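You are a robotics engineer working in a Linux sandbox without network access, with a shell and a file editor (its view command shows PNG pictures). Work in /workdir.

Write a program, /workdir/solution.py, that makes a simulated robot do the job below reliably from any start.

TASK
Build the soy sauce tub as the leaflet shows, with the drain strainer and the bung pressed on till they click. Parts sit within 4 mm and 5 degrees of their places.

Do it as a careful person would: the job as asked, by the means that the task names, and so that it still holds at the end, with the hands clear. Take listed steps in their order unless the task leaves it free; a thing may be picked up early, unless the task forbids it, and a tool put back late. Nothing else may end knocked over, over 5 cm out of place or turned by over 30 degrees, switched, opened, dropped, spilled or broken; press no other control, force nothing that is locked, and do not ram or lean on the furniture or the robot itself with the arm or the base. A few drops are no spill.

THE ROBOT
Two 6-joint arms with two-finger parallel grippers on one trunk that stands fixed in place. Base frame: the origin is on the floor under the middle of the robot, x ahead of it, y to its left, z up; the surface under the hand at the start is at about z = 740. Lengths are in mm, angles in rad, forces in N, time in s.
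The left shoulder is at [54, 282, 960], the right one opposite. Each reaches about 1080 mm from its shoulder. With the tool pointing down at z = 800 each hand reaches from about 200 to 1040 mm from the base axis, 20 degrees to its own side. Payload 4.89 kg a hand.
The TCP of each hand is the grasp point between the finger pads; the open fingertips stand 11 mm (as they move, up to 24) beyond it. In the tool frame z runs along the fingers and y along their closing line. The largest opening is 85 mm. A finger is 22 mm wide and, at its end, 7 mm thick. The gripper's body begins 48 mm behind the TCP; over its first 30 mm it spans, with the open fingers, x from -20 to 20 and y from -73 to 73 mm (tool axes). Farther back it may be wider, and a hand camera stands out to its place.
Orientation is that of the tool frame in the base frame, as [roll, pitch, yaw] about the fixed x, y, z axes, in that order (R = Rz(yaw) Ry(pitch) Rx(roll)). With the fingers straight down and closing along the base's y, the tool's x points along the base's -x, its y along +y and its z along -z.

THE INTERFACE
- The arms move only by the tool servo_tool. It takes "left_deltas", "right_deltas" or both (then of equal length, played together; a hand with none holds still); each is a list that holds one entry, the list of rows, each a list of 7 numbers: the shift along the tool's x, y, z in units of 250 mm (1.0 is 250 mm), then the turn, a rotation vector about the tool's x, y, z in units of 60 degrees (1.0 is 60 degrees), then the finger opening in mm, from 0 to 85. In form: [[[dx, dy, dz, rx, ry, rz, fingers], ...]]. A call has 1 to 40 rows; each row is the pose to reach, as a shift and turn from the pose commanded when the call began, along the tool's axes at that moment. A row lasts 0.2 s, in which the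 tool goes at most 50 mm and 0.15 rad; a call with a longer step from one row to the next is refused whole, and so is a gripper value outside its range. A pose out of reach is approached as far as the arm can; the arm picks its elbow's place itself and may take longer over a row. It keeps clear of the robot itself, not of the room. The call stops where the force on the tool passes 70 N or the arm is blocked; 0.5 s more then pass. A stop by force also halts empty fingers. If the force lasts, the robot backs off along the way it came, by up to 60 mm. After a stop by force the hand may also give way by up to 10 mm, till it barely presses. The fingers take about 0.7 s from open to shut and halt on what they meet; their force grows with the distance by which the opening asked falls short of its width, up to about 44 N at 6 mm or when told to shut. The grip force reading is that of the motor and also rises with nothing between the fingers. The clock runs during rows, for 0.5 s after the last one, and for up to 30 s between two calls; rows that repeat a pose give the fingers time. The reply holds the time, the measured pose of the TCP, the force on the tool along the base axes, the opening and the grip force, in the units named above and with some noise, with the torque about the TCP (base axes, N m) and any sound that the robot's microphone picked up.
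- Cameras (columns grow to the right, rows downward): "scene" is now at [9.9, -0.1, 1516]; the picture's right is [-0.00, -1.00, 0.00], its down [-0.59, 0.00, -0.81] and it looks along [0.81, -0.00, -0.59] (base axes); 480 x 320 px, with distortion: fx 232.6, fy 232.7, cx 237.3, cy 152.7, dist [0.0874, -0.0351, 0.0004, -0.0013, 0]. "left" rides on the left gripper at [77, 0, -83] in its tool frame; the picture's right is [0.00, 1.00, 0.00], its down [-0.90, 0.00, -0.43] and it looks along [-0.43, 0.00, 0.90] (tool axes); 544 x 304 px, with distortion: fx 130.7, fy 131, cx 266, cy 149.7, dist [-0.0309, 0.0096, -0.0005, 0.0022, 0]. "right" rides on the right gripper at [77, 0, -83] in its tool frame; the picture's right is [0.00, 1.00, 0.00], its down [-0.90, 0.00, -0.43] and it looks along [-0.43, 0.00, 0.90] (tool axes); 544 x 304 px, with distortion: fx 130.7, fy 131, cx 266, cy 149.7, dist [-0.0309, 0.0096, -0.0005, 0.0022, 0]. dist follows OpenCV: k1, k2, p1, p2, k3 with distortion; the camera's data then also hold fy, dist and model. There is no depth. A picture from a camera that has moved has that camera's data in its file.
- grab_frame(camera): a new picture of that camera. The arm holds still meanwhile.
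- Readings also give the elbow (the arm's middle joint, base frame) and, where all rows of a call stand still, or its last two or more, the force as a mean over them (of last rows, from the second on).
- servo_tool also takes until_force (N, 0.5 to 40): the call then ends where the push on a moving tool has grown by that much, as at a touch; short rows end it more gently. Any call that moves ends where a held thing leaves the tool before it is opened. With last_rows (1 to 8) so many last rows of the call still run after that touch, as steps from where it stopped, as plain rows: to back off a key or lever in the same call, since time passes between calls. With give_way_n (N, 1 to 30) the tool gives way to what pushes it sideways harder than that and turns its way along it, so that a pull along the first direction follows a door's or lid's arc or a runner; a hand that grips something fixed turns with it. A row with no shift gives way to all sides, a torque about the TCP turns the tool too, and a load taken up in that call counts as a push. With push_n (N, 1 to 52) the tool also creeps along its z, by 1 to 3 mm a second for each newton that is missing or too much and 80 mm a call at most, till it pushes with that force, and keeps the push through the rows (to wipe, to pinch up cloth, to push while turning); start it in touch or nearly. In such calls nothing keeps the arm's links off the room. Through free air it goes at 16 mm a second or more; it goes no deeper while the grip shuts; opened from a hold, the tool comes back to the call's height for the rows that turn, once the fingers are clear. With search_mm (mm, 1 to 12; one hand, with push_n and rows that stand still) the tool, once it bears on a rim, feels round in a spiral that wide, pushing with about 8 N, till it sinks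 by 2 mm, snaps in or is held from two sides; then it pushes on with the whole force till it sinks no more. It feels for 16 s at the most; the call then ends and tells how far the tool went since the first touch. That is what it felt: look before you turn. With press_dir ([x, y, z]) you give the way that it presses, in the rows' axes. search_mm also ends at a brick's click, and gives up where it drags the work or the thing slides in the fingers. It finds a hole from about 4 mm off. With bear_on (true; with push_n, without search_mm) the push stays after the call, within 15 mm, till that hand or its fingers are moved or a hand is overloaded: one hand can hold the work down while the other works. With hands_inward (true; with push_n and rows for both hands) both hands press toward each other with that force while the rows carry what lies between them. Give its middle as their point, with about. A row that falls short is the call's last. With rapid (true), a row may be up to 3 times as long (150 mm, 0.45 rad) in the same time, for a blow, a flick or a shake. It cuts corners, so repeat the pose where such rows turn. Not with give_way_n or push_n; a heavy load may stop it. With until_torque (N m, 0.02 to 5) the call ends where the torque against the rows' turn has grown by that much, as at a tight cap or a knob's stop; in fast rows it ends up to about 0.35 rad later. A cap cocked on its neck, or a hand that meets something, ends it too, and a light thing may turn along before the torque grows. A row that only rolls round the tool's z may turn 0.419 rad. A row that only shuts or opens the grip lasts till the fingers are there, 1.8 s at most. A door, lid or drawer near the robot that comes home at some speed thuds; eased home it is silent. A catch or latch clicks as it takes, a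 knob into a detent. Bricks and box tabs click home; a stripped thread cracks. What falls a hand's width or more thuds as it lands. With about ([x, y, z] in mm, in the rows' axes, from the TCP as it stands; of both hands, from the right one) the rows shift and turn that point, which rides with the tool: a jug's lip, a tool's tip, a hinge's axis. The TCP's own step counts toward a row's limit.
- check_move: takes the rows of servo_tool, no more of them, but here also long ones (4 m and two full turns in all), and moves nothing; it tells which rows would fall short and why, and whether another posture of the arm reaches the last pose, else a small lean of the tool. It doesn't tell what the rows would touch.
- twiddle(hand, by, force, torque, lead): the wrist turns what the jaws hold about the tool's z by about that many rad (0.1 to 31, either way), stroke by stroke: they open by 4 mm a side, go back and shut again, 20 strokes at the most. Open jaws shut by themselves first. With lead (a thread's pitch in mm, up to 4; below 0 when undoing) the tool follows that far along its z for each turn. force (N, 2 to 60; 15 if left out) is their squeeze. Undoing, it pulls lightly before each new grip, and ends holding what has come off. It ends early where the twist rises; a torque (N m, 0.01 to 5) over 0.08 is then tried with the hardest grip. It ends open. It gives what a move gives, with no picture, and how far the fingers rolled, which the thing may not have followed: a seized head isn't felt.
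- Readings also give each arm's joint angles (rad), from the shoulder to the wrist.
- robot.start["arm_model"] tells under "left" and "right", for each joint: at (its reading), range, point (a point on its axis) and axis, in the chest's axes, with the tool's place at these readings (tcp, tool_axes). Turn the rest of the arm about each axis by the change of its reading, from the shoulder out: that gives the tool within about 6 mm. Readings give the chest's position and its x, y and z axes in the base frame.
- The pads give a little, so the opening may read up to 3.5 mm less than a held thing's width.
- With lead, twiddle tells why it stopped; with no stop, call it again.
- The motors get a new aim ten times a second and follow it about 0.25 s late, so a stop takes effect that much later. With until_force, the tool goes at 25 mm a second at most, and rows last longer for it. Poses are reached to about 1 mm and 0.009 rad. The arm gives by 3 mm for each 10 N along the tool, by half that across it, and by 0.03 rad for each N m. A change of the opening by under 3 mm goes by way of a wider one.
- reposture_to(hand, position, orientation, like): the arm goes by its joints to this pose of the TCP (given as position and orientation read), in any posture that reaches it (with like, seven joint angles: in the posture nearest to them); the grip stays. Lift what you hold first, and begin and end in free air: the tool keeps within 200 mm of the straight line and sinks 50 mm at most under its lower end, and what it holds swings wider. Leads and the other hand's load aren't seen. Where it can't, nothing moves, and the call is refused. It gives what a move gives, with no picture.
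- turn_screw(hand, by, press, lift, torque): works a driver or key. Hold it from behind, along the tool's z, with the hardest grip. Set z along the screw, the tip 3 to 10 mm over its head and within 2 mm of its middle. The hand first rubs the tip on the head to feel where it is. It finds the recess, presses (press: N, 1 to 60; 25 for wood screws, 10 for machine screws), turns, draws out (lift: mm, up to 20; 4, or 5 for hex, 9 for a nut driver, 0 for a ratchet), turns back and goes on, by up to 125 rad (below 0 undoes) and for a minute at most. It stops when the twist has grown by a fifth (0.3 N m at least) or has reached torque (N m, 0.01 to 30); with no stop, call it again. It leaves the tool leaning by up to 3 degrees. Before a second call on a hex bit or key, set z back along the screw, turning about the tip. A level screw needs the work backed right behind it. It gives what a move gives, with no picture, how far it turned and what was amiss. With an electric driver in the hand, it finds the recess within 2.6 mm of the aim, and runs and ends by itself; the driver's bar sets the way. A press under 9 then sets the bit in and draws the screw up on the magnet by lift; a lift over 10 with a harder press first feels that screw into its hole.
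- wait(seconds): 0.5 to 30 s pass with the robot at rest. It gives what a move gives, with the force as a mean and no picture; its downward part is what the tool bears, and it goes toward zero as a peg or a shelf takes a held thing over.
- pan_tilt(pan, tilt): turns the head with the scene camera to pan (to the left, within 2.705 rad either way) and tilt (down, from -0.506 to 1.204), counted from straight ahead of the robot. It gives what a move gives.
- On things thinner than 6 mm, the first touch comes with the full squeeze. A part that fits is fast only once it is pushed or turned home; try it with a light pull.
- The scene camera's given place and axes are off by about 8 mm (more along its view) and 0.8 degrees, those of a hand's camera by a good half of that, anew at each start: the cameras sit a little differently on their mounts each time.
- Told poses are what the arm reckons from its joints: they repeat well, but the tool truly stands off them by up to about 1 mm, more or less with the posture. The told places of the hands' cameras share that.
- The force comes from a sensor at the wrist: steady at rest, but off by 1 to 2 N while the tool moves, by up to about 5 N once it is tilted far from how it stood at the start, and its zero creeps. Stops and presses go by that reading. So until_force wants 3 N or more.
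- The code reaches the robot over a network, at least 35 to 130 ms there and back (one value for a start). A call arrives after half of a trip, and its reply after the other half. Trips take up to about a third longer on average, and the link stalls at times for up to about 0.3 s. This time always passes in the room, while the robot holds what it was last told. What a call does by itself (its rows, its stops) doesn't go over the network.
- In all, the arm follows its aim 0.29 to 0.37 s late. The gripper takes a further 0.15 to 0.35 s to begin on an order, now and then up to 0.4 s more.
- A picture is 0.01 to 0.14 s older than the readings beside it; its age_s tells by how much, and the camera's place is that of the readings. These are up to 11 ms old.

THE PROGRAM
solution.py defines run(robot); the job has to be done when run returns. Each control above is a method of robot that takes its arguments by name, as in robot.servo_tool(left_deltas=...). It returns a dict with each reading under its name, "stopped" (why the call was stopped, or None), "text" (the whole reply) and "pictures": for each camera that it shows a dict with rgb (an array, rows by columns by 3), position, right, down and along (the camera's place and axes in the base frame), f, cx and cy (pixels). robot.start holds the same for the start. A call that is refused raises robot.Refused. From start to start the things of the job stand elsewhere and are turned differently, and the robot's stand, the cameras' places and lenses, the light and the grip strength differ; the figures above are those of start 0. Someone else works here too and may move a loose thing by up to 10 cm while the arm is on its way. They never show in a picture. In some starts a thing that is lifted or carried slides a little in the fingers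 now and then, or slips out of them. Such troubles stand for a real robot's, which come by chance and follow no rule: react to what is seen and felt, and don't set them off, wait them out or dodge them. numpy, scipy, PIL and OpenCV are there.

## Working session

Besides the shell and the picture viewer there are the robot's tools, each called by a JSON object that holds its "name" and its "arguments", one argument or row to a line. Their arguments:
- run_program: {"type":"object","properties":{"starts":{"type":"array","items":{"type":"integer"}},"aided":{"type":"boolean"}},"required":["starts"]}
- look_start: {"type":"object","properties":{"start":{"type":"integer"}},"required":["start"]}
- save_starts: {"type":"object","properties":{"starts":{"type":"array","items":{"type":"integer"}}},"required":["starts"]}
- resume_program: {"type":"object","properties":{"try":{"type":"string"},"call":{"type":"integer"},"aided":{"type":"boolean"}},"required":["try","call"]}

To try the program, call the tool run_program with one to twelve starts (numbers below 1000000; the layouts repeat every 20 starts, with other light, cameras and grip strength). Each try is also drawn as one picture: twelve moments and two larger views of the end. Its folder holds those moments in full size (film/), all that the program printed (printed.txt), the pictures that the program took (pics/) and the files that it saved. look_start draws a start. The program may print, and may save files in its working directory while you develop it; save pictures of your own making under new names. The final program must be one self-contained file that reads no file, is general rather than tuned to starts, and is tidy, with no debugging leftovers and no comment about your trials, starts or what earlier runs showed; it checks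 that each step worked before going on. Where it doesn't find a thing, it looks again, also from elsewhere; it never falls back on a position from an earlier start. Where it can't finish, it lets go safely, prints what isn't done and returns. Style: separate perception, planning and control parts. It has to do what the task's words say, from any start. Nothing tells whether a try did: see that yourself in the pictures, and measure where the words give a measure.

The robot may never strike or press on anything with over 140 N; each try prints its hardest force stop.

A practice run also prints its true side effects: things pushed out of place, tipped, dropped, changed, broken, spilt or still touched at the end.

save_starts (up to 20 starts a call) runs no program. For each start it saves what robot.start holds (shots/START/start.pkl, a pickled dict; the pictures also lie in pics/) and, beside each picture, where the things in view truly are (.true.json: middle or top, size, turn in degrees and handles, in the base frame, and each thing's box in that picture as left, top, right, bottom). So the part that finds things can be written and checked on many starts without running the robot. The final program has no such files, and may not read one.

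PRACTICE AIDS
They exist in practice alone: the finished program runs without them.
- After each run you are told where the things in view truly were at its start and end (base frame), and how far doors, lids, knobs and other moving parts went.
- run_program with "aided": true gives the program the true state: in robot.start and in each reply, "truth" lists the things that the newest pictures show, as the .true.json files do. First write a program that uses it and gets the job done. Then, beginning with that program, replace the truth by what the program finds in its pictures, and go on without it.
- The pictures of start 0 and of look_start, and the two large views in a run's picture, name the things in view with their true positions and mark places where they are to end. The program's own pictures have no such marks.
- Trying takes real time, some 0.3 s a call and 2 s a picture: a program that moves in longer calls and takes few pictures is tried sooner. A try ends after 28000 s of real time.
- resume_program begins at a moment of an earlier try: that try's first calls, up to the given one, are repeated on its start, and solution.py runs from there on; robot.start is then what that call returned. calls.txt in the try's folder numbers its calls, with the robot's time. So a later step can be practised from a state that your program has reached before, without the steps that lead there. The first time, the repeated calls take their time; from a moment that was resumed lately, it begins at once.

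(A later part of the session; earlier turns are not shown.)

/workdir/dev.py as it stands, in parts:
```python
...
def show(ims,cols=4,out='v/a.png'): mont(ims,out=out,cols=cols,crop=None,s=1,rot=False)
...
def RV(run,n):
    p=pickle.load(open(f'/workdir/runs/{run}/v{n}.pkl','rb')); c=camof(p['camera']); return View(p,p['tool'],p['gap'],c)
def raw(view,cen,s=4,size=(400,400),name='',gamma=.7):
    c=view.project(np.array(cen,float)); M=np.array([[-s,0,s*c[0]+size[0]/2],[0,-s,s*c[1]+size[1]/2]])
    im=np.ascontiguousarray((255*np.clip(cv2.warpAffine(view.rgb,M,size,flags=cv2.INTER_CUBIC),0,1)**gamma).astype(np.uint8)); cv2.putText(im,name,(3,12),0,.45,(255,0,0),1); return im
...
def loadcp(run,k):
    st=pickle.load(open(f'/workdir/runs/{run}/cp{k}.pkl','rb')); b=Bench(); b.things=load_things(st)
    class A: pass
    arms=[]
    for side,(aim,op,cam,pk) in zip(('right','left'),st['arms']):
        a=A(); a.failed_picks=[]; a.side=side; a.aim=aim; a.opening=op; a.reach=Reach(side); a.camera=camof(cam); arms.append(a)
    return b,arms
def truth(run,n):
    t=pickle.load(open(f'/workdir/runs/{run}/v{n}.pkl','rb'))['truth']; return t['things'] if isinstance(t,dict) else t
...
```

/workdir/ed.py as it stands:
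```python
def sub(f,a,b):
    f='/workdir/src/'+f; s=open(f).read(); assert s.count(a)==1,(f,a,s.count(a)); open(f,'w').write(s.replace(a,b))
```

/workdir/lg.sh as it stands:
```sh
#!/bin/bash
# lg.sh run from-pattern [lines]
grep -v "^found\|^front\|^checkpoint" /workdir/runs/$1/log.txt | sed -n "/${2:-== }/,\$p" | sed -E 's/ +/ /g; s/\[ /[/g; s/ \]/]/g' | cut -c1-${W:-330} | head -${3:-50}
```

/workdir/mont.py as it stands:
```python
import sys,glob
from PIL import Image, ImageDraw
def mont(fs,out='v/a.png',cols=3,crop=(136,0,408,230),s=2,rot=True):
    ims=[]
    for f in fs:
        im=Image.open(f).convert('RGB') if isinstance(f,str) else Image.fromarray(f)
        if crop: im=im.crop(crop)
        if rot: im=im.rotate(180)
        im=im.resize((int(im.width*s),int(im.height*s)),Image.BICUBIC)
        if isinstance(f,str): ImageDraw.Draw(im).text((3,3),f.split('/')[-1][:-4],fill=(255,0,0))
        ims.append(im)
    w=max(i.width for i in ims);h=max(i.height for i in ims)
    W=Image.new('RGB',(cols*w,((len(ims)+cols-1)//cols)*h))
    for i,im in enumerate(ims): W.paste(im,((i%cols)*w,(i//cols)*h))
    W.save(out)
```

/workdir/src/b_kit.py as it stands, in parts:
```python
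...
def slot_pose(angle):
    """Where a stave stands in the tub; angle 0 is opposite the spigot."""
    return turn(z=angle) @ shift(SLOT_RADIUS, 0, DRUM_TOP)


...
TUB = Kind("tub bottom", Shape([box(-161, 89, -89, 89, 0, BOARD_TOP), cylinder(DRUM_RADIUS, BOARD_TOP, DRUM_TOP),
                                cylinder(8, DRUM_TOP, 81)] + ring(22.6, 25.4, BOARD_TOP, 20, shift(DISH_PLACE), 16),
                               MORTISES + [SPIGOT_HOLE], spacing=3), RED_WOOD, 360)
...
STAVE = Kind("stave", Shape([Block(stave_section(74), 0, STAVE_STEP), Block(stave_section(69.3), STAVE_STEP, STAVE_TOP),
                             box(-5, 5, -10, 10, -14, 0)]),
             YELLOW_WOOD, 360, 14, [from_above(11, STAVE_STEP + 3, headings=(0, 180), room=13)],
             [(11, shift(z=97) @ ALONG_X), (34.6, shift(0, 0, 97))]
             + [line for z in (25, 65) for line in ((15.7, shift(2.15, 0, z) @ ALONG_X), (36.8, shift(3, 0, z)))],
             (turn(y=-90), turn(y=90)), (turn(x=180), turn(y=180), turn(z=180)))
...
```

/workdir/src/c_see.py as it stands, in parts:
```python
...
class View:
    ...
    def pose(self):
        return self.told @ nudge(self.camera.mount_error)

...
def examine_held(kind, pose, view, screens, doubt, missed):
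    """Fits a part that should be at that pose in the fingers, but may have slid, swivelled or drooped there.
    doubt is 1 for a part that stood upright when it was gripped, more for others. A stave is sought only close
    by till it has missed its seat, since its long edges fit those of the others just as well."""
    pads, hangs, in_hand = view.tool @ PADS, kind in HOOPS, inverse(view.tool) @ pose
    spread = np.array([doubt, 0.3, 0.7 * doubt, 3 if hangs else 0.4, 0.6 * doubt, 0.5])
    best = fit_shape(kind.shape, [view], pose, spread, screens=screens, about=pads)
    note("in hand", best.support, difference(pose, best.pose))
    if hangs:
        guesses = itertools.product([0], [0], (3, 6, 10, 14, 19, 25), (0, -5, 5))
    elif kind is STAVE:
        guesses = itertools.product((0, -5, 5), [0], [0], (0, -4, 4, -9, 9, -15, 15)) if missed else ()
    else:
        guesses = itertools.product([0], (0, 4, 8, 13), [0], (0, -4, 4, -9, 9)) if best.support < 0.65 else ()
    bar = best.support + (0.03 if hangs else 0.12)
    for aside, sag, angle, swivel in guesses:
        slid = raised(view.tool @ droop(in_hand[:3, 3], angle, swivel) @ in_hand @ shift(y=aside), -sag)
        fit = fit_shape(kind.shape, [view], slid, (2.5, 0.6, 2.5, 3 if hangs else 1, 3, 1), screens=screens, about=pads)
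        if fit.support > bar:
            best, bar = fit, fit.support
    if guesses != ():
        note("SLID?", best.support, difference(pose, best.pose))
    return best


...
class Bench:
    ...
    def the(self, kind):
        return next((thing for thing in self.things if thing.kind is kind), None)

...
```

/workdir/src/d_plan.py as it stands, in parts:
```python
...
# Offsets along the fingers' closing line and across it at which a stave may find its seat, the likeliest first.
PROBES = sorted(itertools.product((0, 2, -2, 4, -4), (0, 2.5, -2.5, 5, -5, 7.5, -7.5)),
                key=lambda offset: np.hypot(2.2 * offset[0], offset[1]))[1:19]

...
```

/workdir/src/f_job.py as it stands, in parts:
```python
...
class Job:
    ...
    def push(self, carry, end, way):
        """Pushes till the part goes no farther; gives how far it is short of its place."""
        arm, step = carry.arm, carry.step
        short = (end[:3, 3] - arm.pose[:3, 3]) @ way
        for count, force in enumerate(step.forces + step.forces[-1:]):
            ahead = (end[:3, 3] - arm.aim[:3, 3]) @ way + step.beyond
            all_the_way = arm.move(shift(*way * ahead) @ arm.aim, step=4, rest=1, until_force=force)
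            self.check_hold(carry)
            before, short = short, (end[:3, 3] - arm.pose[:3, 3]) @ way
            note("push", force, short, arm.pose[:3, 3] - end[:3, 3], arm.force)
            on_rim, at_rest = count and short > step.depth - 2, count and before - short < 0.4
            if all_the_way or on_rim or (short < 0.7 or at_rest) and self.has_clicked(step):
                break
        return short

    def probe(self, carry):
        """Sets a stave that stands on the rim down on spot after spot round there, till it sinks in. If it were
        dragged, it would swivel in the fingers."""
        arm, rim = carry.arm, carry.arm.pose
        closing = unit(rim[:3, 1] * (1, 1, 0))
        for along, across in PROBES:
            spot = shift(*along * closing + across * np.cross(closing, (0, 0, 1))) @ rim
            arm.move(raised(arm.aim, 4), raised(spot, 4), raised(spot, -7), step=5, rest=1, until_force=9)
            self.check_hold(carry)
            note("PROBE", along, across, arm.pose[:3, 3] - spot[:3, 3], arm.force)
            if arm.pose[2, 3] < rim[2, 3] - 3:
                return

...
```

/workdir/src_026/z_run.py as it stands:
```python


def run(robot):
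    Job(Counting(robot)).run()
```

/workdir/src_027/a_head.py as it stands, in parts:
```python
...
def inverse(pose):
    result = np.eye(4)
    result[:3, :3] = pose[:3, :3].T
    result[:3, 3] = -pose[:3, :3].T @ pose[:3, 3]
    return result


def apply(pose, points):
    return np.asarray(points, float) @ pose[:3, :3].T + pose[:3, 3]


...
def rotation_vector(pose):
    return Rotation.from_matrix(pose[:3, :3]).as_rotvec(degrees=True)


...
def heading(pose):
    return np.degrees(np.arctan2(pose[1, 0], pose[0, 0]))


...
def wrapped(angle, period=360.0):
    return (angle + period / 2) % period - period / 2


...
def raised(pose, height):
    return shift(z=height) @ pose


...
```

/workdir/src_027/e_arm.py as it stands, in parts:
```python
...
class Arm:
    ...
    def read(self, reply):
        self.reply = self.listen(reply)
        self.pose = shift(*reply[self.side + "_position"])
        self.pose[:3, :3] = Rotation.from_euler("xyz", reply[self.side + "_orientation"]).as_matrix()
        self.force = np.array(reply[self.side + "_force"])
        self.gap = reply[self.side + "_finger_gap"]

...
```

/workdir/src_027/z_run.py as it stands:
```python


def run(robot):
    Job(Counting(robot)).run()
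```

```bash
cd /workdir && W=120 ./lg.sh 032_start52 "== stave 11" 75 | grep -v view; echo; W=150 ./lg.sh 032_start50 "== bung" 24 | grep -v view
```

```text
== stave 11 left [817.4 211.8] 10.00 11 659.80
before pick 0.89 233 [0.5 0.2 0. 0. 0. -0.]
INJECT 5.50
gripped 10.80 [0.3 0.1 0.] [0.4 0. 0.]
lifted True 18.60 [0.4 -0.5 -0.5]
in hand 0.72 [-0.9 -0.2 0.2 0.2 0.9 0.3]
tub 0.82 [0.5 -0.1 -0.4 0.1 0. -0.2]
mouth 4 [-0.4 0.2 -0.6] [0. 0.2 0.]
push 10 14.61 [-0.6 0.4 14.6] [-0.4 -0.4 1.3]
push 14 14.41 [-0.2 -0.1 14.4] [-0.2 -0.4 1.1]
PROBE 0 2.50 [-0.2 -0. 0.] [0. -0.4 1.3]
PROBE 0 -2.50 [0.3 0.2 -0.1] [0.3 -0.5 0.7]
PROBE 2 0 [-0.2 0.1 0.] [0.3 0.2 1.]
PROBE -2 0 [0. -0.1 0.1] [-0.2 -0.3 1.4]
PROBE 0 5 [0.3 0.2 0.] [-0.4 -0.2 1.6]
PROBE 0 -5 [0.4 0.1 0.1] [0. -0.7 1.2]
PROBE 2 2.50 [-0.1 0.1 0.] [0.1 -0.7 1.9]
PROBE 2 -2.50 [-0.3 -0.1 0.1] [-0.1 -0.3 1.2]
PROBE -2 2.50 [0.3 -0.1 0.3] [0.2 -0.2 1.5]
PROBE -2 -2.50 [0.4 0.2 0.2] [-0.3 -0.3 0.7]
PROBE 2 5 [0. -0.2 -0.1] [0.2 -0.5 1.4]
PROBE 2 -5 [0.2 0.6 0.2] [0.1 -0.9 1.3]
PROBE -2 5 [0.2 -0.3 0.1] [-0.4 -0.5 1.6]
PROBE -2 -5 [-0. 0.1 0.2] [0.3 -0.3 1.2]
PROBE 0 7.50 [-0.3 -0.3 -0.3] [-0.3 -0.1 1.]
PROBE 0 -7.50 [0.4 -0. 0.] [0.1 -0.4 1.2]
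PROBE 2 7.50 [-0. -0.3 -0.4] [-0.5 -0.2 1.7]
PROBE 2 -7.50 [0.3 0.1 -0.1] [0. 0.1 1.]
push 10 13.89 [-1.8 7.5 13.9] [0.4 -0.3 1.4]
push 14 13.89 [-1.8 7.4 13.9] [0.6 -0.1 1.5]
in hand 0.80 [0.3 -1.4 0.1 -0.3 -0.1 0.2]
SLID? 0.80 [0.3 -1.4 0.1 -0.3 -0.1 0.2]
tub 0.80 [-0.3 -0.1 -0.3 0.1 -0. -0.]
mouth 6 [0.4 0.1 0.2] [-0.3 -0.1 0.]
push 10 14.17 [0.6 -0.2 14.2] [0.3 -0.3 1.2]
push 14 13.97 [0.6 -0.3 14.] [-0.3 -0.4 1.3]
PROBE 0 2.50 [0.2 0.4 -0.3] [-0.5 -0.5 1.4]
PROBE 0 -2.50 [-0.1 0.2 0.1] [-0.1 -0.3 2.3]
PROBE 2 0 [0.6 -0.5 -0.3] [-0.3 -0.7 1.]
PROBE -2 0 [-0.4 0.1 0.2] [-0.2 -0.7 0.7]
PROBE 0 5 [0.2 -0.3 -0.3] [-0.6 -0.2 1.3]
PROBE 0 -5 [0.3 0.3 0.1] [-0.3 -0.2 1.5]
PROBE 2 2.50 [0. -0.4 0.] [-0.5 -0.2 1.9]
PROBE 2 -2.50 [1. -0.2 0.5] [0.1 -0.4 1.2]
PROBE -2 2.50 [0.1 0.3 0.2] [-0.1 0. 1.1]
PROBE -2 -2.50 [-0. -0. 0.4] [-0.1 -0.2 1.4]
PROBE 2 5 [0.2 -0. -0.3] [-0.2 -0.5 1.1]
PROBE 2 -5 [0.2 -0. 0.] [-0.3 -0.4 1.4]
PROBE -2 5 [0.6 -0.1 0.4] [-0.2 -0.3 0.5]
PROBE -2 -5 [0.4 -0.2 0.1] [-0.2 -0.5 0.7]
PROBE 0 7.50 [-0.1 0.1 -0.5] [0.2 -0.5 1.5]
PROBE 0 -7.50 [0.5 -0.1 0.2] [-0.3 -0.3 1.4]
PROBE 2 7.50 [-0.4 0.1 -0.5] [-0.5 -0.2 1.8]
PROBE 2 -7.50 [0.3 -0.3 0.3] [-0.3 -0.5 1.4]
push 10 14.29 [-1. 6.9 14.3] [-0.1 -0.4 1.2]
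push 14 14.19 [-0.9 6.7 14.2] [-0.2 -0.8 1.3]
in hand 0.77 [-0.3 -1.6 0. -0.4 0.1 -0.1]
SLID? 0.77 [-0.3 -1.6 0. -0.4 0.1 -0.1]
tub 0.78 [0.2 0. -0.3 0. -0. 0.1]
mouth 8 [-0.1 0.2 0.] [0. -0.1 -0.4]
push 10 13.73 [0.2 0.4 13.7] [0.4 -0.7 1.]
push 14 13.53 [0.3 0.2 13.5] [0.2 -0.9 0.8]
PROBE 0 2.50 [0.1 0.2 -0.2] [-0.3 -0.2 0.7]
PROBE 0 -2.50 [0. -0.2 0.1] [-1.1 -0.1 1.]
PROBE 2 0 [0.1 -0.4 0.] [-0.6 0.1 1.5]
PROBE -2 0 [0.5 0.3 0.5] [-0.5 -0.2 1.8]
PROBE 0 5 [-0. -0.1 -0.2] [-0.4 -0.1 1.1]
PROBE 0 -5 [0.1 0.3 0.1] [-0.4 -0.4 1.3]
PROBE 2 2.50 [-0.1 -0.4 -0.1] [-0.1 -0.5 1.1]
PROBE 2 -2.50 [0.4 0. 0.5] [0. -0.5 1.4]
PROBE -2 2.50 [0.4 0.2 0.3] [-0.3 -0.1 1.2]

== bung left [661.6 165.5] 25.00 28 757.10
before pick 0.92 76 [1.2 -0. -0. 0. 0. 0.2]
gripped 27.60 [0.3 -0.1 0.7] [-0.6 -0.1 0.4]
lifted True 19.69 [-0.1 -0.4 -0.2]
in hand 0.25 [0.6 -0.3 0.4 -0. -0.3 -0.]
SLID? 0.58 [-2.9 1.6 -7.4 0.5 2.8 0.]
tub 0.75 [0. -0.8 -0.2 0. -0.1 -0.3]
in hand 0.47 [-0. -0.4 -0. -0.1 -0. 0.]
SLID? 0.47 [-0. -0.4 -0. -0.1 -0. 0.]
tub 0.74 [0.2 0.5 -0.4 -0. -0.1 0.3]
mouth 4 [0.2 0.2 0.4] [0. -1.3 0.1]
push 9 -1.83 [-0.1 0.5 -1.8] [-0.9 -0.6 0.4]
push 15 -2.13 [-0.4 0.7 -2.1] [-0.6 -1.1 8.1]
tub 0.74 [-0.4 -0.2 -0.1 0.1 -0.1 -0.3]
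 truth narrow hoop [-1.5 0.1 -31.1] 15.70 [147.0, 147.0, 16.0] tub [-0.3 -1. 0.2]
after bung 0.53 62 [2.2 1.8 1. -0.4 -0. 0.]
touch 5.02 [-0.4 -1.6 1.] 0.00
```

```bash
cd /workdir && sed -n '/== stave 11/,/== stave 12/p' runs/032_start52/log.txt | grep -v "^PROBE" | sed -E 's/ +/ /g' | cut -c1-100 | sed -n '1,200p' | grep "view\|in hand\|mouth\|PUT\|==\|checkpoint"| tr '\n' ';'
```

```text
== stave 11 left [817.4 211.8] 10.00 11 659.80; view 76 664.90; view 77 678.50;in hand 0.72 [-0.9 -0.2 0.2 0.2 0.9 0.3];mouth 4 [-0.4 0.2 -0.6] [0. 0.2 0. ]; view 78 736.70;in hand 0.80 [ 0.3 -1.4 0.1 -0.3 -0.1 0.2];mouth 6 [0.4 0.1 0.2] [-0.3 -0.1 0. ]; view 79 794.50;in hand 0.77 [-0.3 -1.6 0. -0.4 0.1 -0.1];mouth 8 [-0.1 0.2 0. ] [ 0. -0.1 -0.4]; view 80 852.90;in hand 0.81 [ 0. -2. -0.3 -0.4 -0. 0. ];mouth 8 [ 0.4 -0.2 -0.6] [ 0. -0.2 0. ]; view 81 911.40;in hand 0.82 [ 0.4 0.1 0.7 -0.1 -0.2 0.1];PUT BACK; view 82 918.50;in hand 0.87 [-0.3 2. -0.4 1.4 0.2 -0. ];mouth 4 [ 0.1 -0.2 0.5] [0.7 0. 0.6]; view 83 937.00; view 84 938.90; view 85 941.00; view 86 943.00; view 87 945.10;checkpoint 17 call 452;== stave 11 left [912.2 355.9] 10.00 11 933.50; view 88 953.90; view 89 968.00;in hand 0.79 [-0.2 -0.9 0.1 0.1 0.4 0.1];mouth 4 [-0.2 0.6 -0. ] [-0.8 0.3 -0.1]; view 90 975.70;checkpoint 18 call 468;== stave 12 left [817.3 217.3] 5.00 11 980.90;
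```

```bash
cd /workdir && cat > x/t.py <<'EOF'
exec(open('/workdir/dev.py').read())
run='032_start52'
b,arms=loadcp(run,17); tub=b.the(TUB).pose
ims=[]
for n in (77,78,80,81,89):
    v=RV(run,n); print(n,apply(inverse(tub@slot_pose(210)),v.tool[:3,3]), rotation_vector(inverse(tub@slot_pose(210))@v.tool))
    ims.append(raw(v,apply(tub@slot_pose(210),(0,0,45)),s=6,size=(360,560),name=str(n)))
show(ims,5)
EOF
python x/t.py
```

```text
77 [  3.65 -21.06 134.8 ] [-122.11  121.6    10.68]
78 [ -3.01  -9.81 132.8 ] [-121.01  122.55    9.55]
80 [ -3.48  -7.23 132.3 ] [-120.66  122.2    10.31]
81 [ -3.04  -5.86 131.8 ] [-120.66  122.2    10.31]
89 [  3.12 -20.17 135.7 ] [-122.05  121.54   10.8 ]
```

View /workdir/v/a.png

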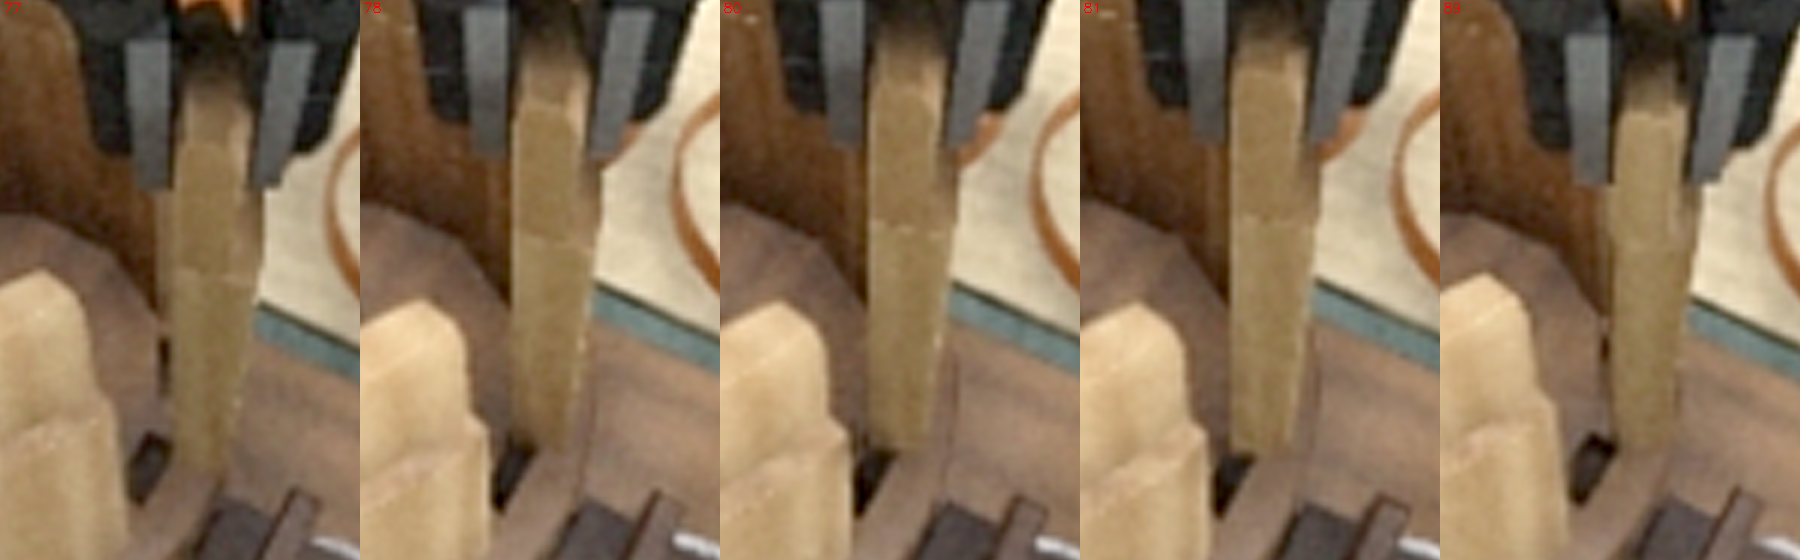

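```bash
cd /workdir && cat > x/t.py <<'EOF'
exec(open('/workdir/dev.py').read())
run='032_start52'
b,arms=loadcp(run,17); tub=b.the(TUB).pose; S=inverse(tub@slot_pose(210))
for n in (77,78,79,80,81,89):
    v=RV(run,n); T=truth(run,n)
    st=[t for t in T if t['name']=='stave' and t['centre'][2]>865]
    print(n,'tool',apply(S,v.tool[:3,3]),[(apply(S,t['centre']),wrapped(t['yaw']+90-heading(tub@slot_pose(210))),{k:t[k] for k in t if k not in('centre','name','yaw','box')}) for t in st])
print([ (apply(S,t['centre']),t['yaw']) for t in truth(run,78) if t['name']=='stave'])
print([ (t['centre']-apply(tub,(-36,0,40))) for t in truth(run,78) if t['name']=='tub bottom'])
EOF
python x/t.py
```

```text
77 tool [  3.65 -21.06 134.8 ] [(array([  5.41, -24.39,  72.  ]), np.float64(-0.06440438293964235), {'size': [37.0, 16.0, 124.0], 'tilt': 0, 'foot_top_z': [822.0, 946.0]})]
78 tool [ -3.01  -9.81 132.8 ] [(array([ -0.24, -14.19,  70.  ]), np.float64(-1.0644043829396423), {'size': [37.0, 16.0, 124.0], 'tilt': 2, 'foot_top_z': [820.0, 945.0]})]
79 tool [ -3.09  -8.15 132.5 ] [(array([ -0.24, -14.19,  70.  ]), np.float64(-1.0644043829396423), {'size': [37.0, 16.0, 124.0], 'tilt': 3, 'foot_top_z': [820.0, 945.0]})]
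80 tool [ -3.48  -7.23 132.3 ] [(array([ -1.1 , -13.69,  71.  ]), np.float64(-1.0644043829396423), {'size': [37.0, 16.0, 124.0], 'tilt': 4, 'foot_top_z': [820.0, 946.0]})]
81 tool [ -3.04  -5.86 131.8 ] [(array([ -0.6 , -12.82,  71.  ]), np.float64(-1.0644043829396423), {'size': [37.0, 16.0, 124.0], 'tilt': 5, 'foot_top_z': [819.0, 946.0]})]
89 tool [  3.12 -20.17 135.7 ] [(array([  5.32, -18.56,  72.  ]), np.float64(-0.06440438293964235), {'size': [37.0, 16.0, 124.0], 'tilt': 0, 'foot_top_z': [822.0, 946.0]})]
[(array([-121.4 ,   33.99,   48.  ]), -90.0), (array([-31.21,  58.05,  48.  ]), 180.0), (array([-7.16, 33.73, 48.  ]), 151.0), (array([ -0.24, -14.19,  70.  ]), 119.0), (array([-64.28,  66.79,  48.  ]), -149.0), (array([-97.08,  58.04,  48.  ]), -119.0), (array([-358.32, -323.4 ,   -0.  ]), -90.0), (array([-31.48, -56.19,  48.  ]), 59.0), (array([-65.14, -64.43,  48.  ]), 29.0), (array([-129.64,    1.79,   48.  ]), -60.0), (array([-120.89,  -31.01,   48.  ]), -30.0), (array([-97.34, -56.19,  48.  ]), 0.0)]
[array([ 0.71, -0.62, -0.  ])]
```

```bash
cd /workdir && python - <<'EOF'
from ed import sub
sub('d_plan.py','''PROBES = sorted(itertools.product((0, 2, -2, 4, -4), (0, 2.5, -2.5, 5, -5, 7.5, -7.5)),
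                key=lambda offset: np.hypot(2.2 * offset[0], offset[1]))[1:19]''',
'''PROBES = sorted(itertools.product((0, 2, -2), np.arange(-10, 11, 2.5)),
                key=lambda offset: np.hypot(5 * offset[0], offset[1]))[1:19]''')
sub('f_job.py','''raised(spot, 4), raised(spot, -7), step=5, rest=1, until_force=9)''','''raised(spot, 4), raised(spot, -4.5), step=5, rest=1, until_force=9)''')
sub('f_job.py','''            if arm.pose[2, 3] < rim[2, 3] - 3:''','''            if arm.pose[2, 3] < rim[2, 3] - 2.3:''')
sub('f_job.py','''            on_rim, at_rest = count and short > step.depth - 2, count and before - short < 0.4
''','''            on_rim = (count or step.kind is STAVE) and short > step.depth - 2
            at_rest = count and before - short < 0.4
''')
sub('c_see.py','''itertools.product([0], (0, 4, 8, 13), [0]''','''itertools.product([0], (0, 4, -4, 8, 13), [0]''')
EOF
sed -n '/def push/,/def let_go/p' src/f_job.py; ./build.sh
```

```text
    def push(self, carry, end, way):
        """Pushes till the part goes no farther; gives how far it is short of its place."""
        arm, step = carry.arm, carry.step
        short = (end[:3, 3] - arm.pose[:3, 3]) @ way
        for count, force in enumerate(step.forces + step.forces[-1:]):
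            ahead = (end[:3, 3] - arm.aim[:3, 3]) @ way + step.beyond
            all_the_way = arm.move(shift(*way * ahead) @ arm.aim, step=4, rest=1, until_force=force)
            self.check_hold(carry)
            before, short = short, (end[:3, 3] - arm.pose[:3, 3]) @ way
            note("push", force, short, arm.pose[:3, 3] - end[:3, 3], arm.force)
            on_rim = (count or step.kind is STAVE) and short > step.depth - 2
            at_rest = count and before - short < 0.4
            if all_the_way or on_rim or (short < 0.7 or at_rest) and self.has_clicked(step):
                break
        return short

    def probe(self, carry):
        """Sets a stave that stands on the rim down on spot after spot round there, till it sinks in. If it were
        dragged, it would swivel in the fingers."""
        arm, rim = carry.arm, carry.arm.pose
        closing = unit(rim[:3, 1] * (1, 1, 0))
        for along, across in PROBES:
            spot = shift(*along * closing + across * np.cross(closing, (0, 0, 1))) @ rim
            arm.move(raised(arm.aim, 4), raised(spot, 4), raised(spot, -4.5), step=5, rest=1, until_force=9)
            self.check_hold(carry)
            note("PROBE", along, across, arm.pose[:3, 3] - spot[:3, 3], arm.force)
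            if arm.pose[2, 3] < rim[2, 3] - 2.3:
                return

    def seat(self, carry):
        """Pushes the part into its seat, feeling round where it meets the rim; tells whether it is in."""
        arm, step = carry.arm, carry.step
        for width in (4, 6, 8, 8):
            (_, mouth, end), way = carry.stations(self.bench), step.base(self.bench)[:3, :3] @ step.way
            arm.move(mouth, step=8, rest=1, until_force=6)
            note("mouth", width, arm.pose[:3, 3] - mouth[:3, 3], arm.force)
            self.check_hold(carry)
            short = self.push(carry, end, way)
            if step.kind is STAVE and step.feel and short > 0.6 * step.depth:
                # It stands on the rim, which tells how far it has slid in the fingers.
                carry.tool, end = raised(carry.tool, short - step.depth), raised(end, short - step.depth)
                self.probe(carry)
                short = self.push(carry, end, way)
            elif step.feel and not self.is_in(step, short):
                arm.send([arm.aim] * 2, push_n=step.feel, search_mm=width, press_dir=(way @ arm.aim[:3, :3]).tolist())
                note("SEARCH", arm.pose[:3, 3] - end[:3, 3], arm.force, extra(arm))
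                short = self.push(carry, end, way)
            if self.is_in(step, short):
                return True
            arm.move(shift(*way * min(short - step.depth - 9, -5)) @ arm.aim, step=8, rest=1)
            self.check_hold(carry)
            self.measure(carry, missed=True)
        return False

    def let_go(self, carry):
2212 solution.py
```

```bash
cd /workdir && wc -l solution.py src/* && cat ev.sh lg.sh build.sh
```

```text
  2212 solution.py
   226 src/a_head.py
   256 src/b_kit.py
   694 src/c_see.py
   415 src/d_plan.py
    81 src/e_arm.py
   439 src/f_job.py
    97 src/y_dbg.py
     4 src/z_run.py
  4424 total
#!/bin/bash
# ev.sh run : the events of a run's log
for d in /workdir/runs/$1*; do echo "-- $(basename $d): $(cat $d/printed.txt | head -c 150)"
awk '/^checkpoint/{cp=$2" "$4} /^== /{last=$0; n=n>0?n-1:0; if(n>0||/a groove|the table/)print "["cp"]",$0; next} /DROPPED|FAILED|PUT BACK|NO WAY|NO PLAN|MISSING|searched|^gone|^STOP.*(force|block)|before pick 0\.[0-3]/{if(last&&n==0)print "["cp"]",last; last=""; n=2; print "   ",$0}' $d/log.txt | sed -E 's/ +/ /g; s/\[ /[/g; s/ \]/]/g; s/ ?(heard: [a-z, ]*)?\|? ?stopped in.*//' | cut -c1-${W:-110}; done
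#!/bin/bash
# lg.sh run from-pattern [lines]
grep -v "^found\|^front\|^checkpoint" /workdir/runs/$1/log.txt | sed -n "/${2:-== }/,\$p" | sed -E 's/ +/ /g; s/\[ /[/g; s/ \]/]/g' | cut -c1-${W:-330} | head -${3:-50}
#!/bin/bash
cd /workdir; cat src/[a-y]_*.py ${1:-src/z_run.py} > solution.py; python -m py_compile solution.py && wc -l solution.py
```

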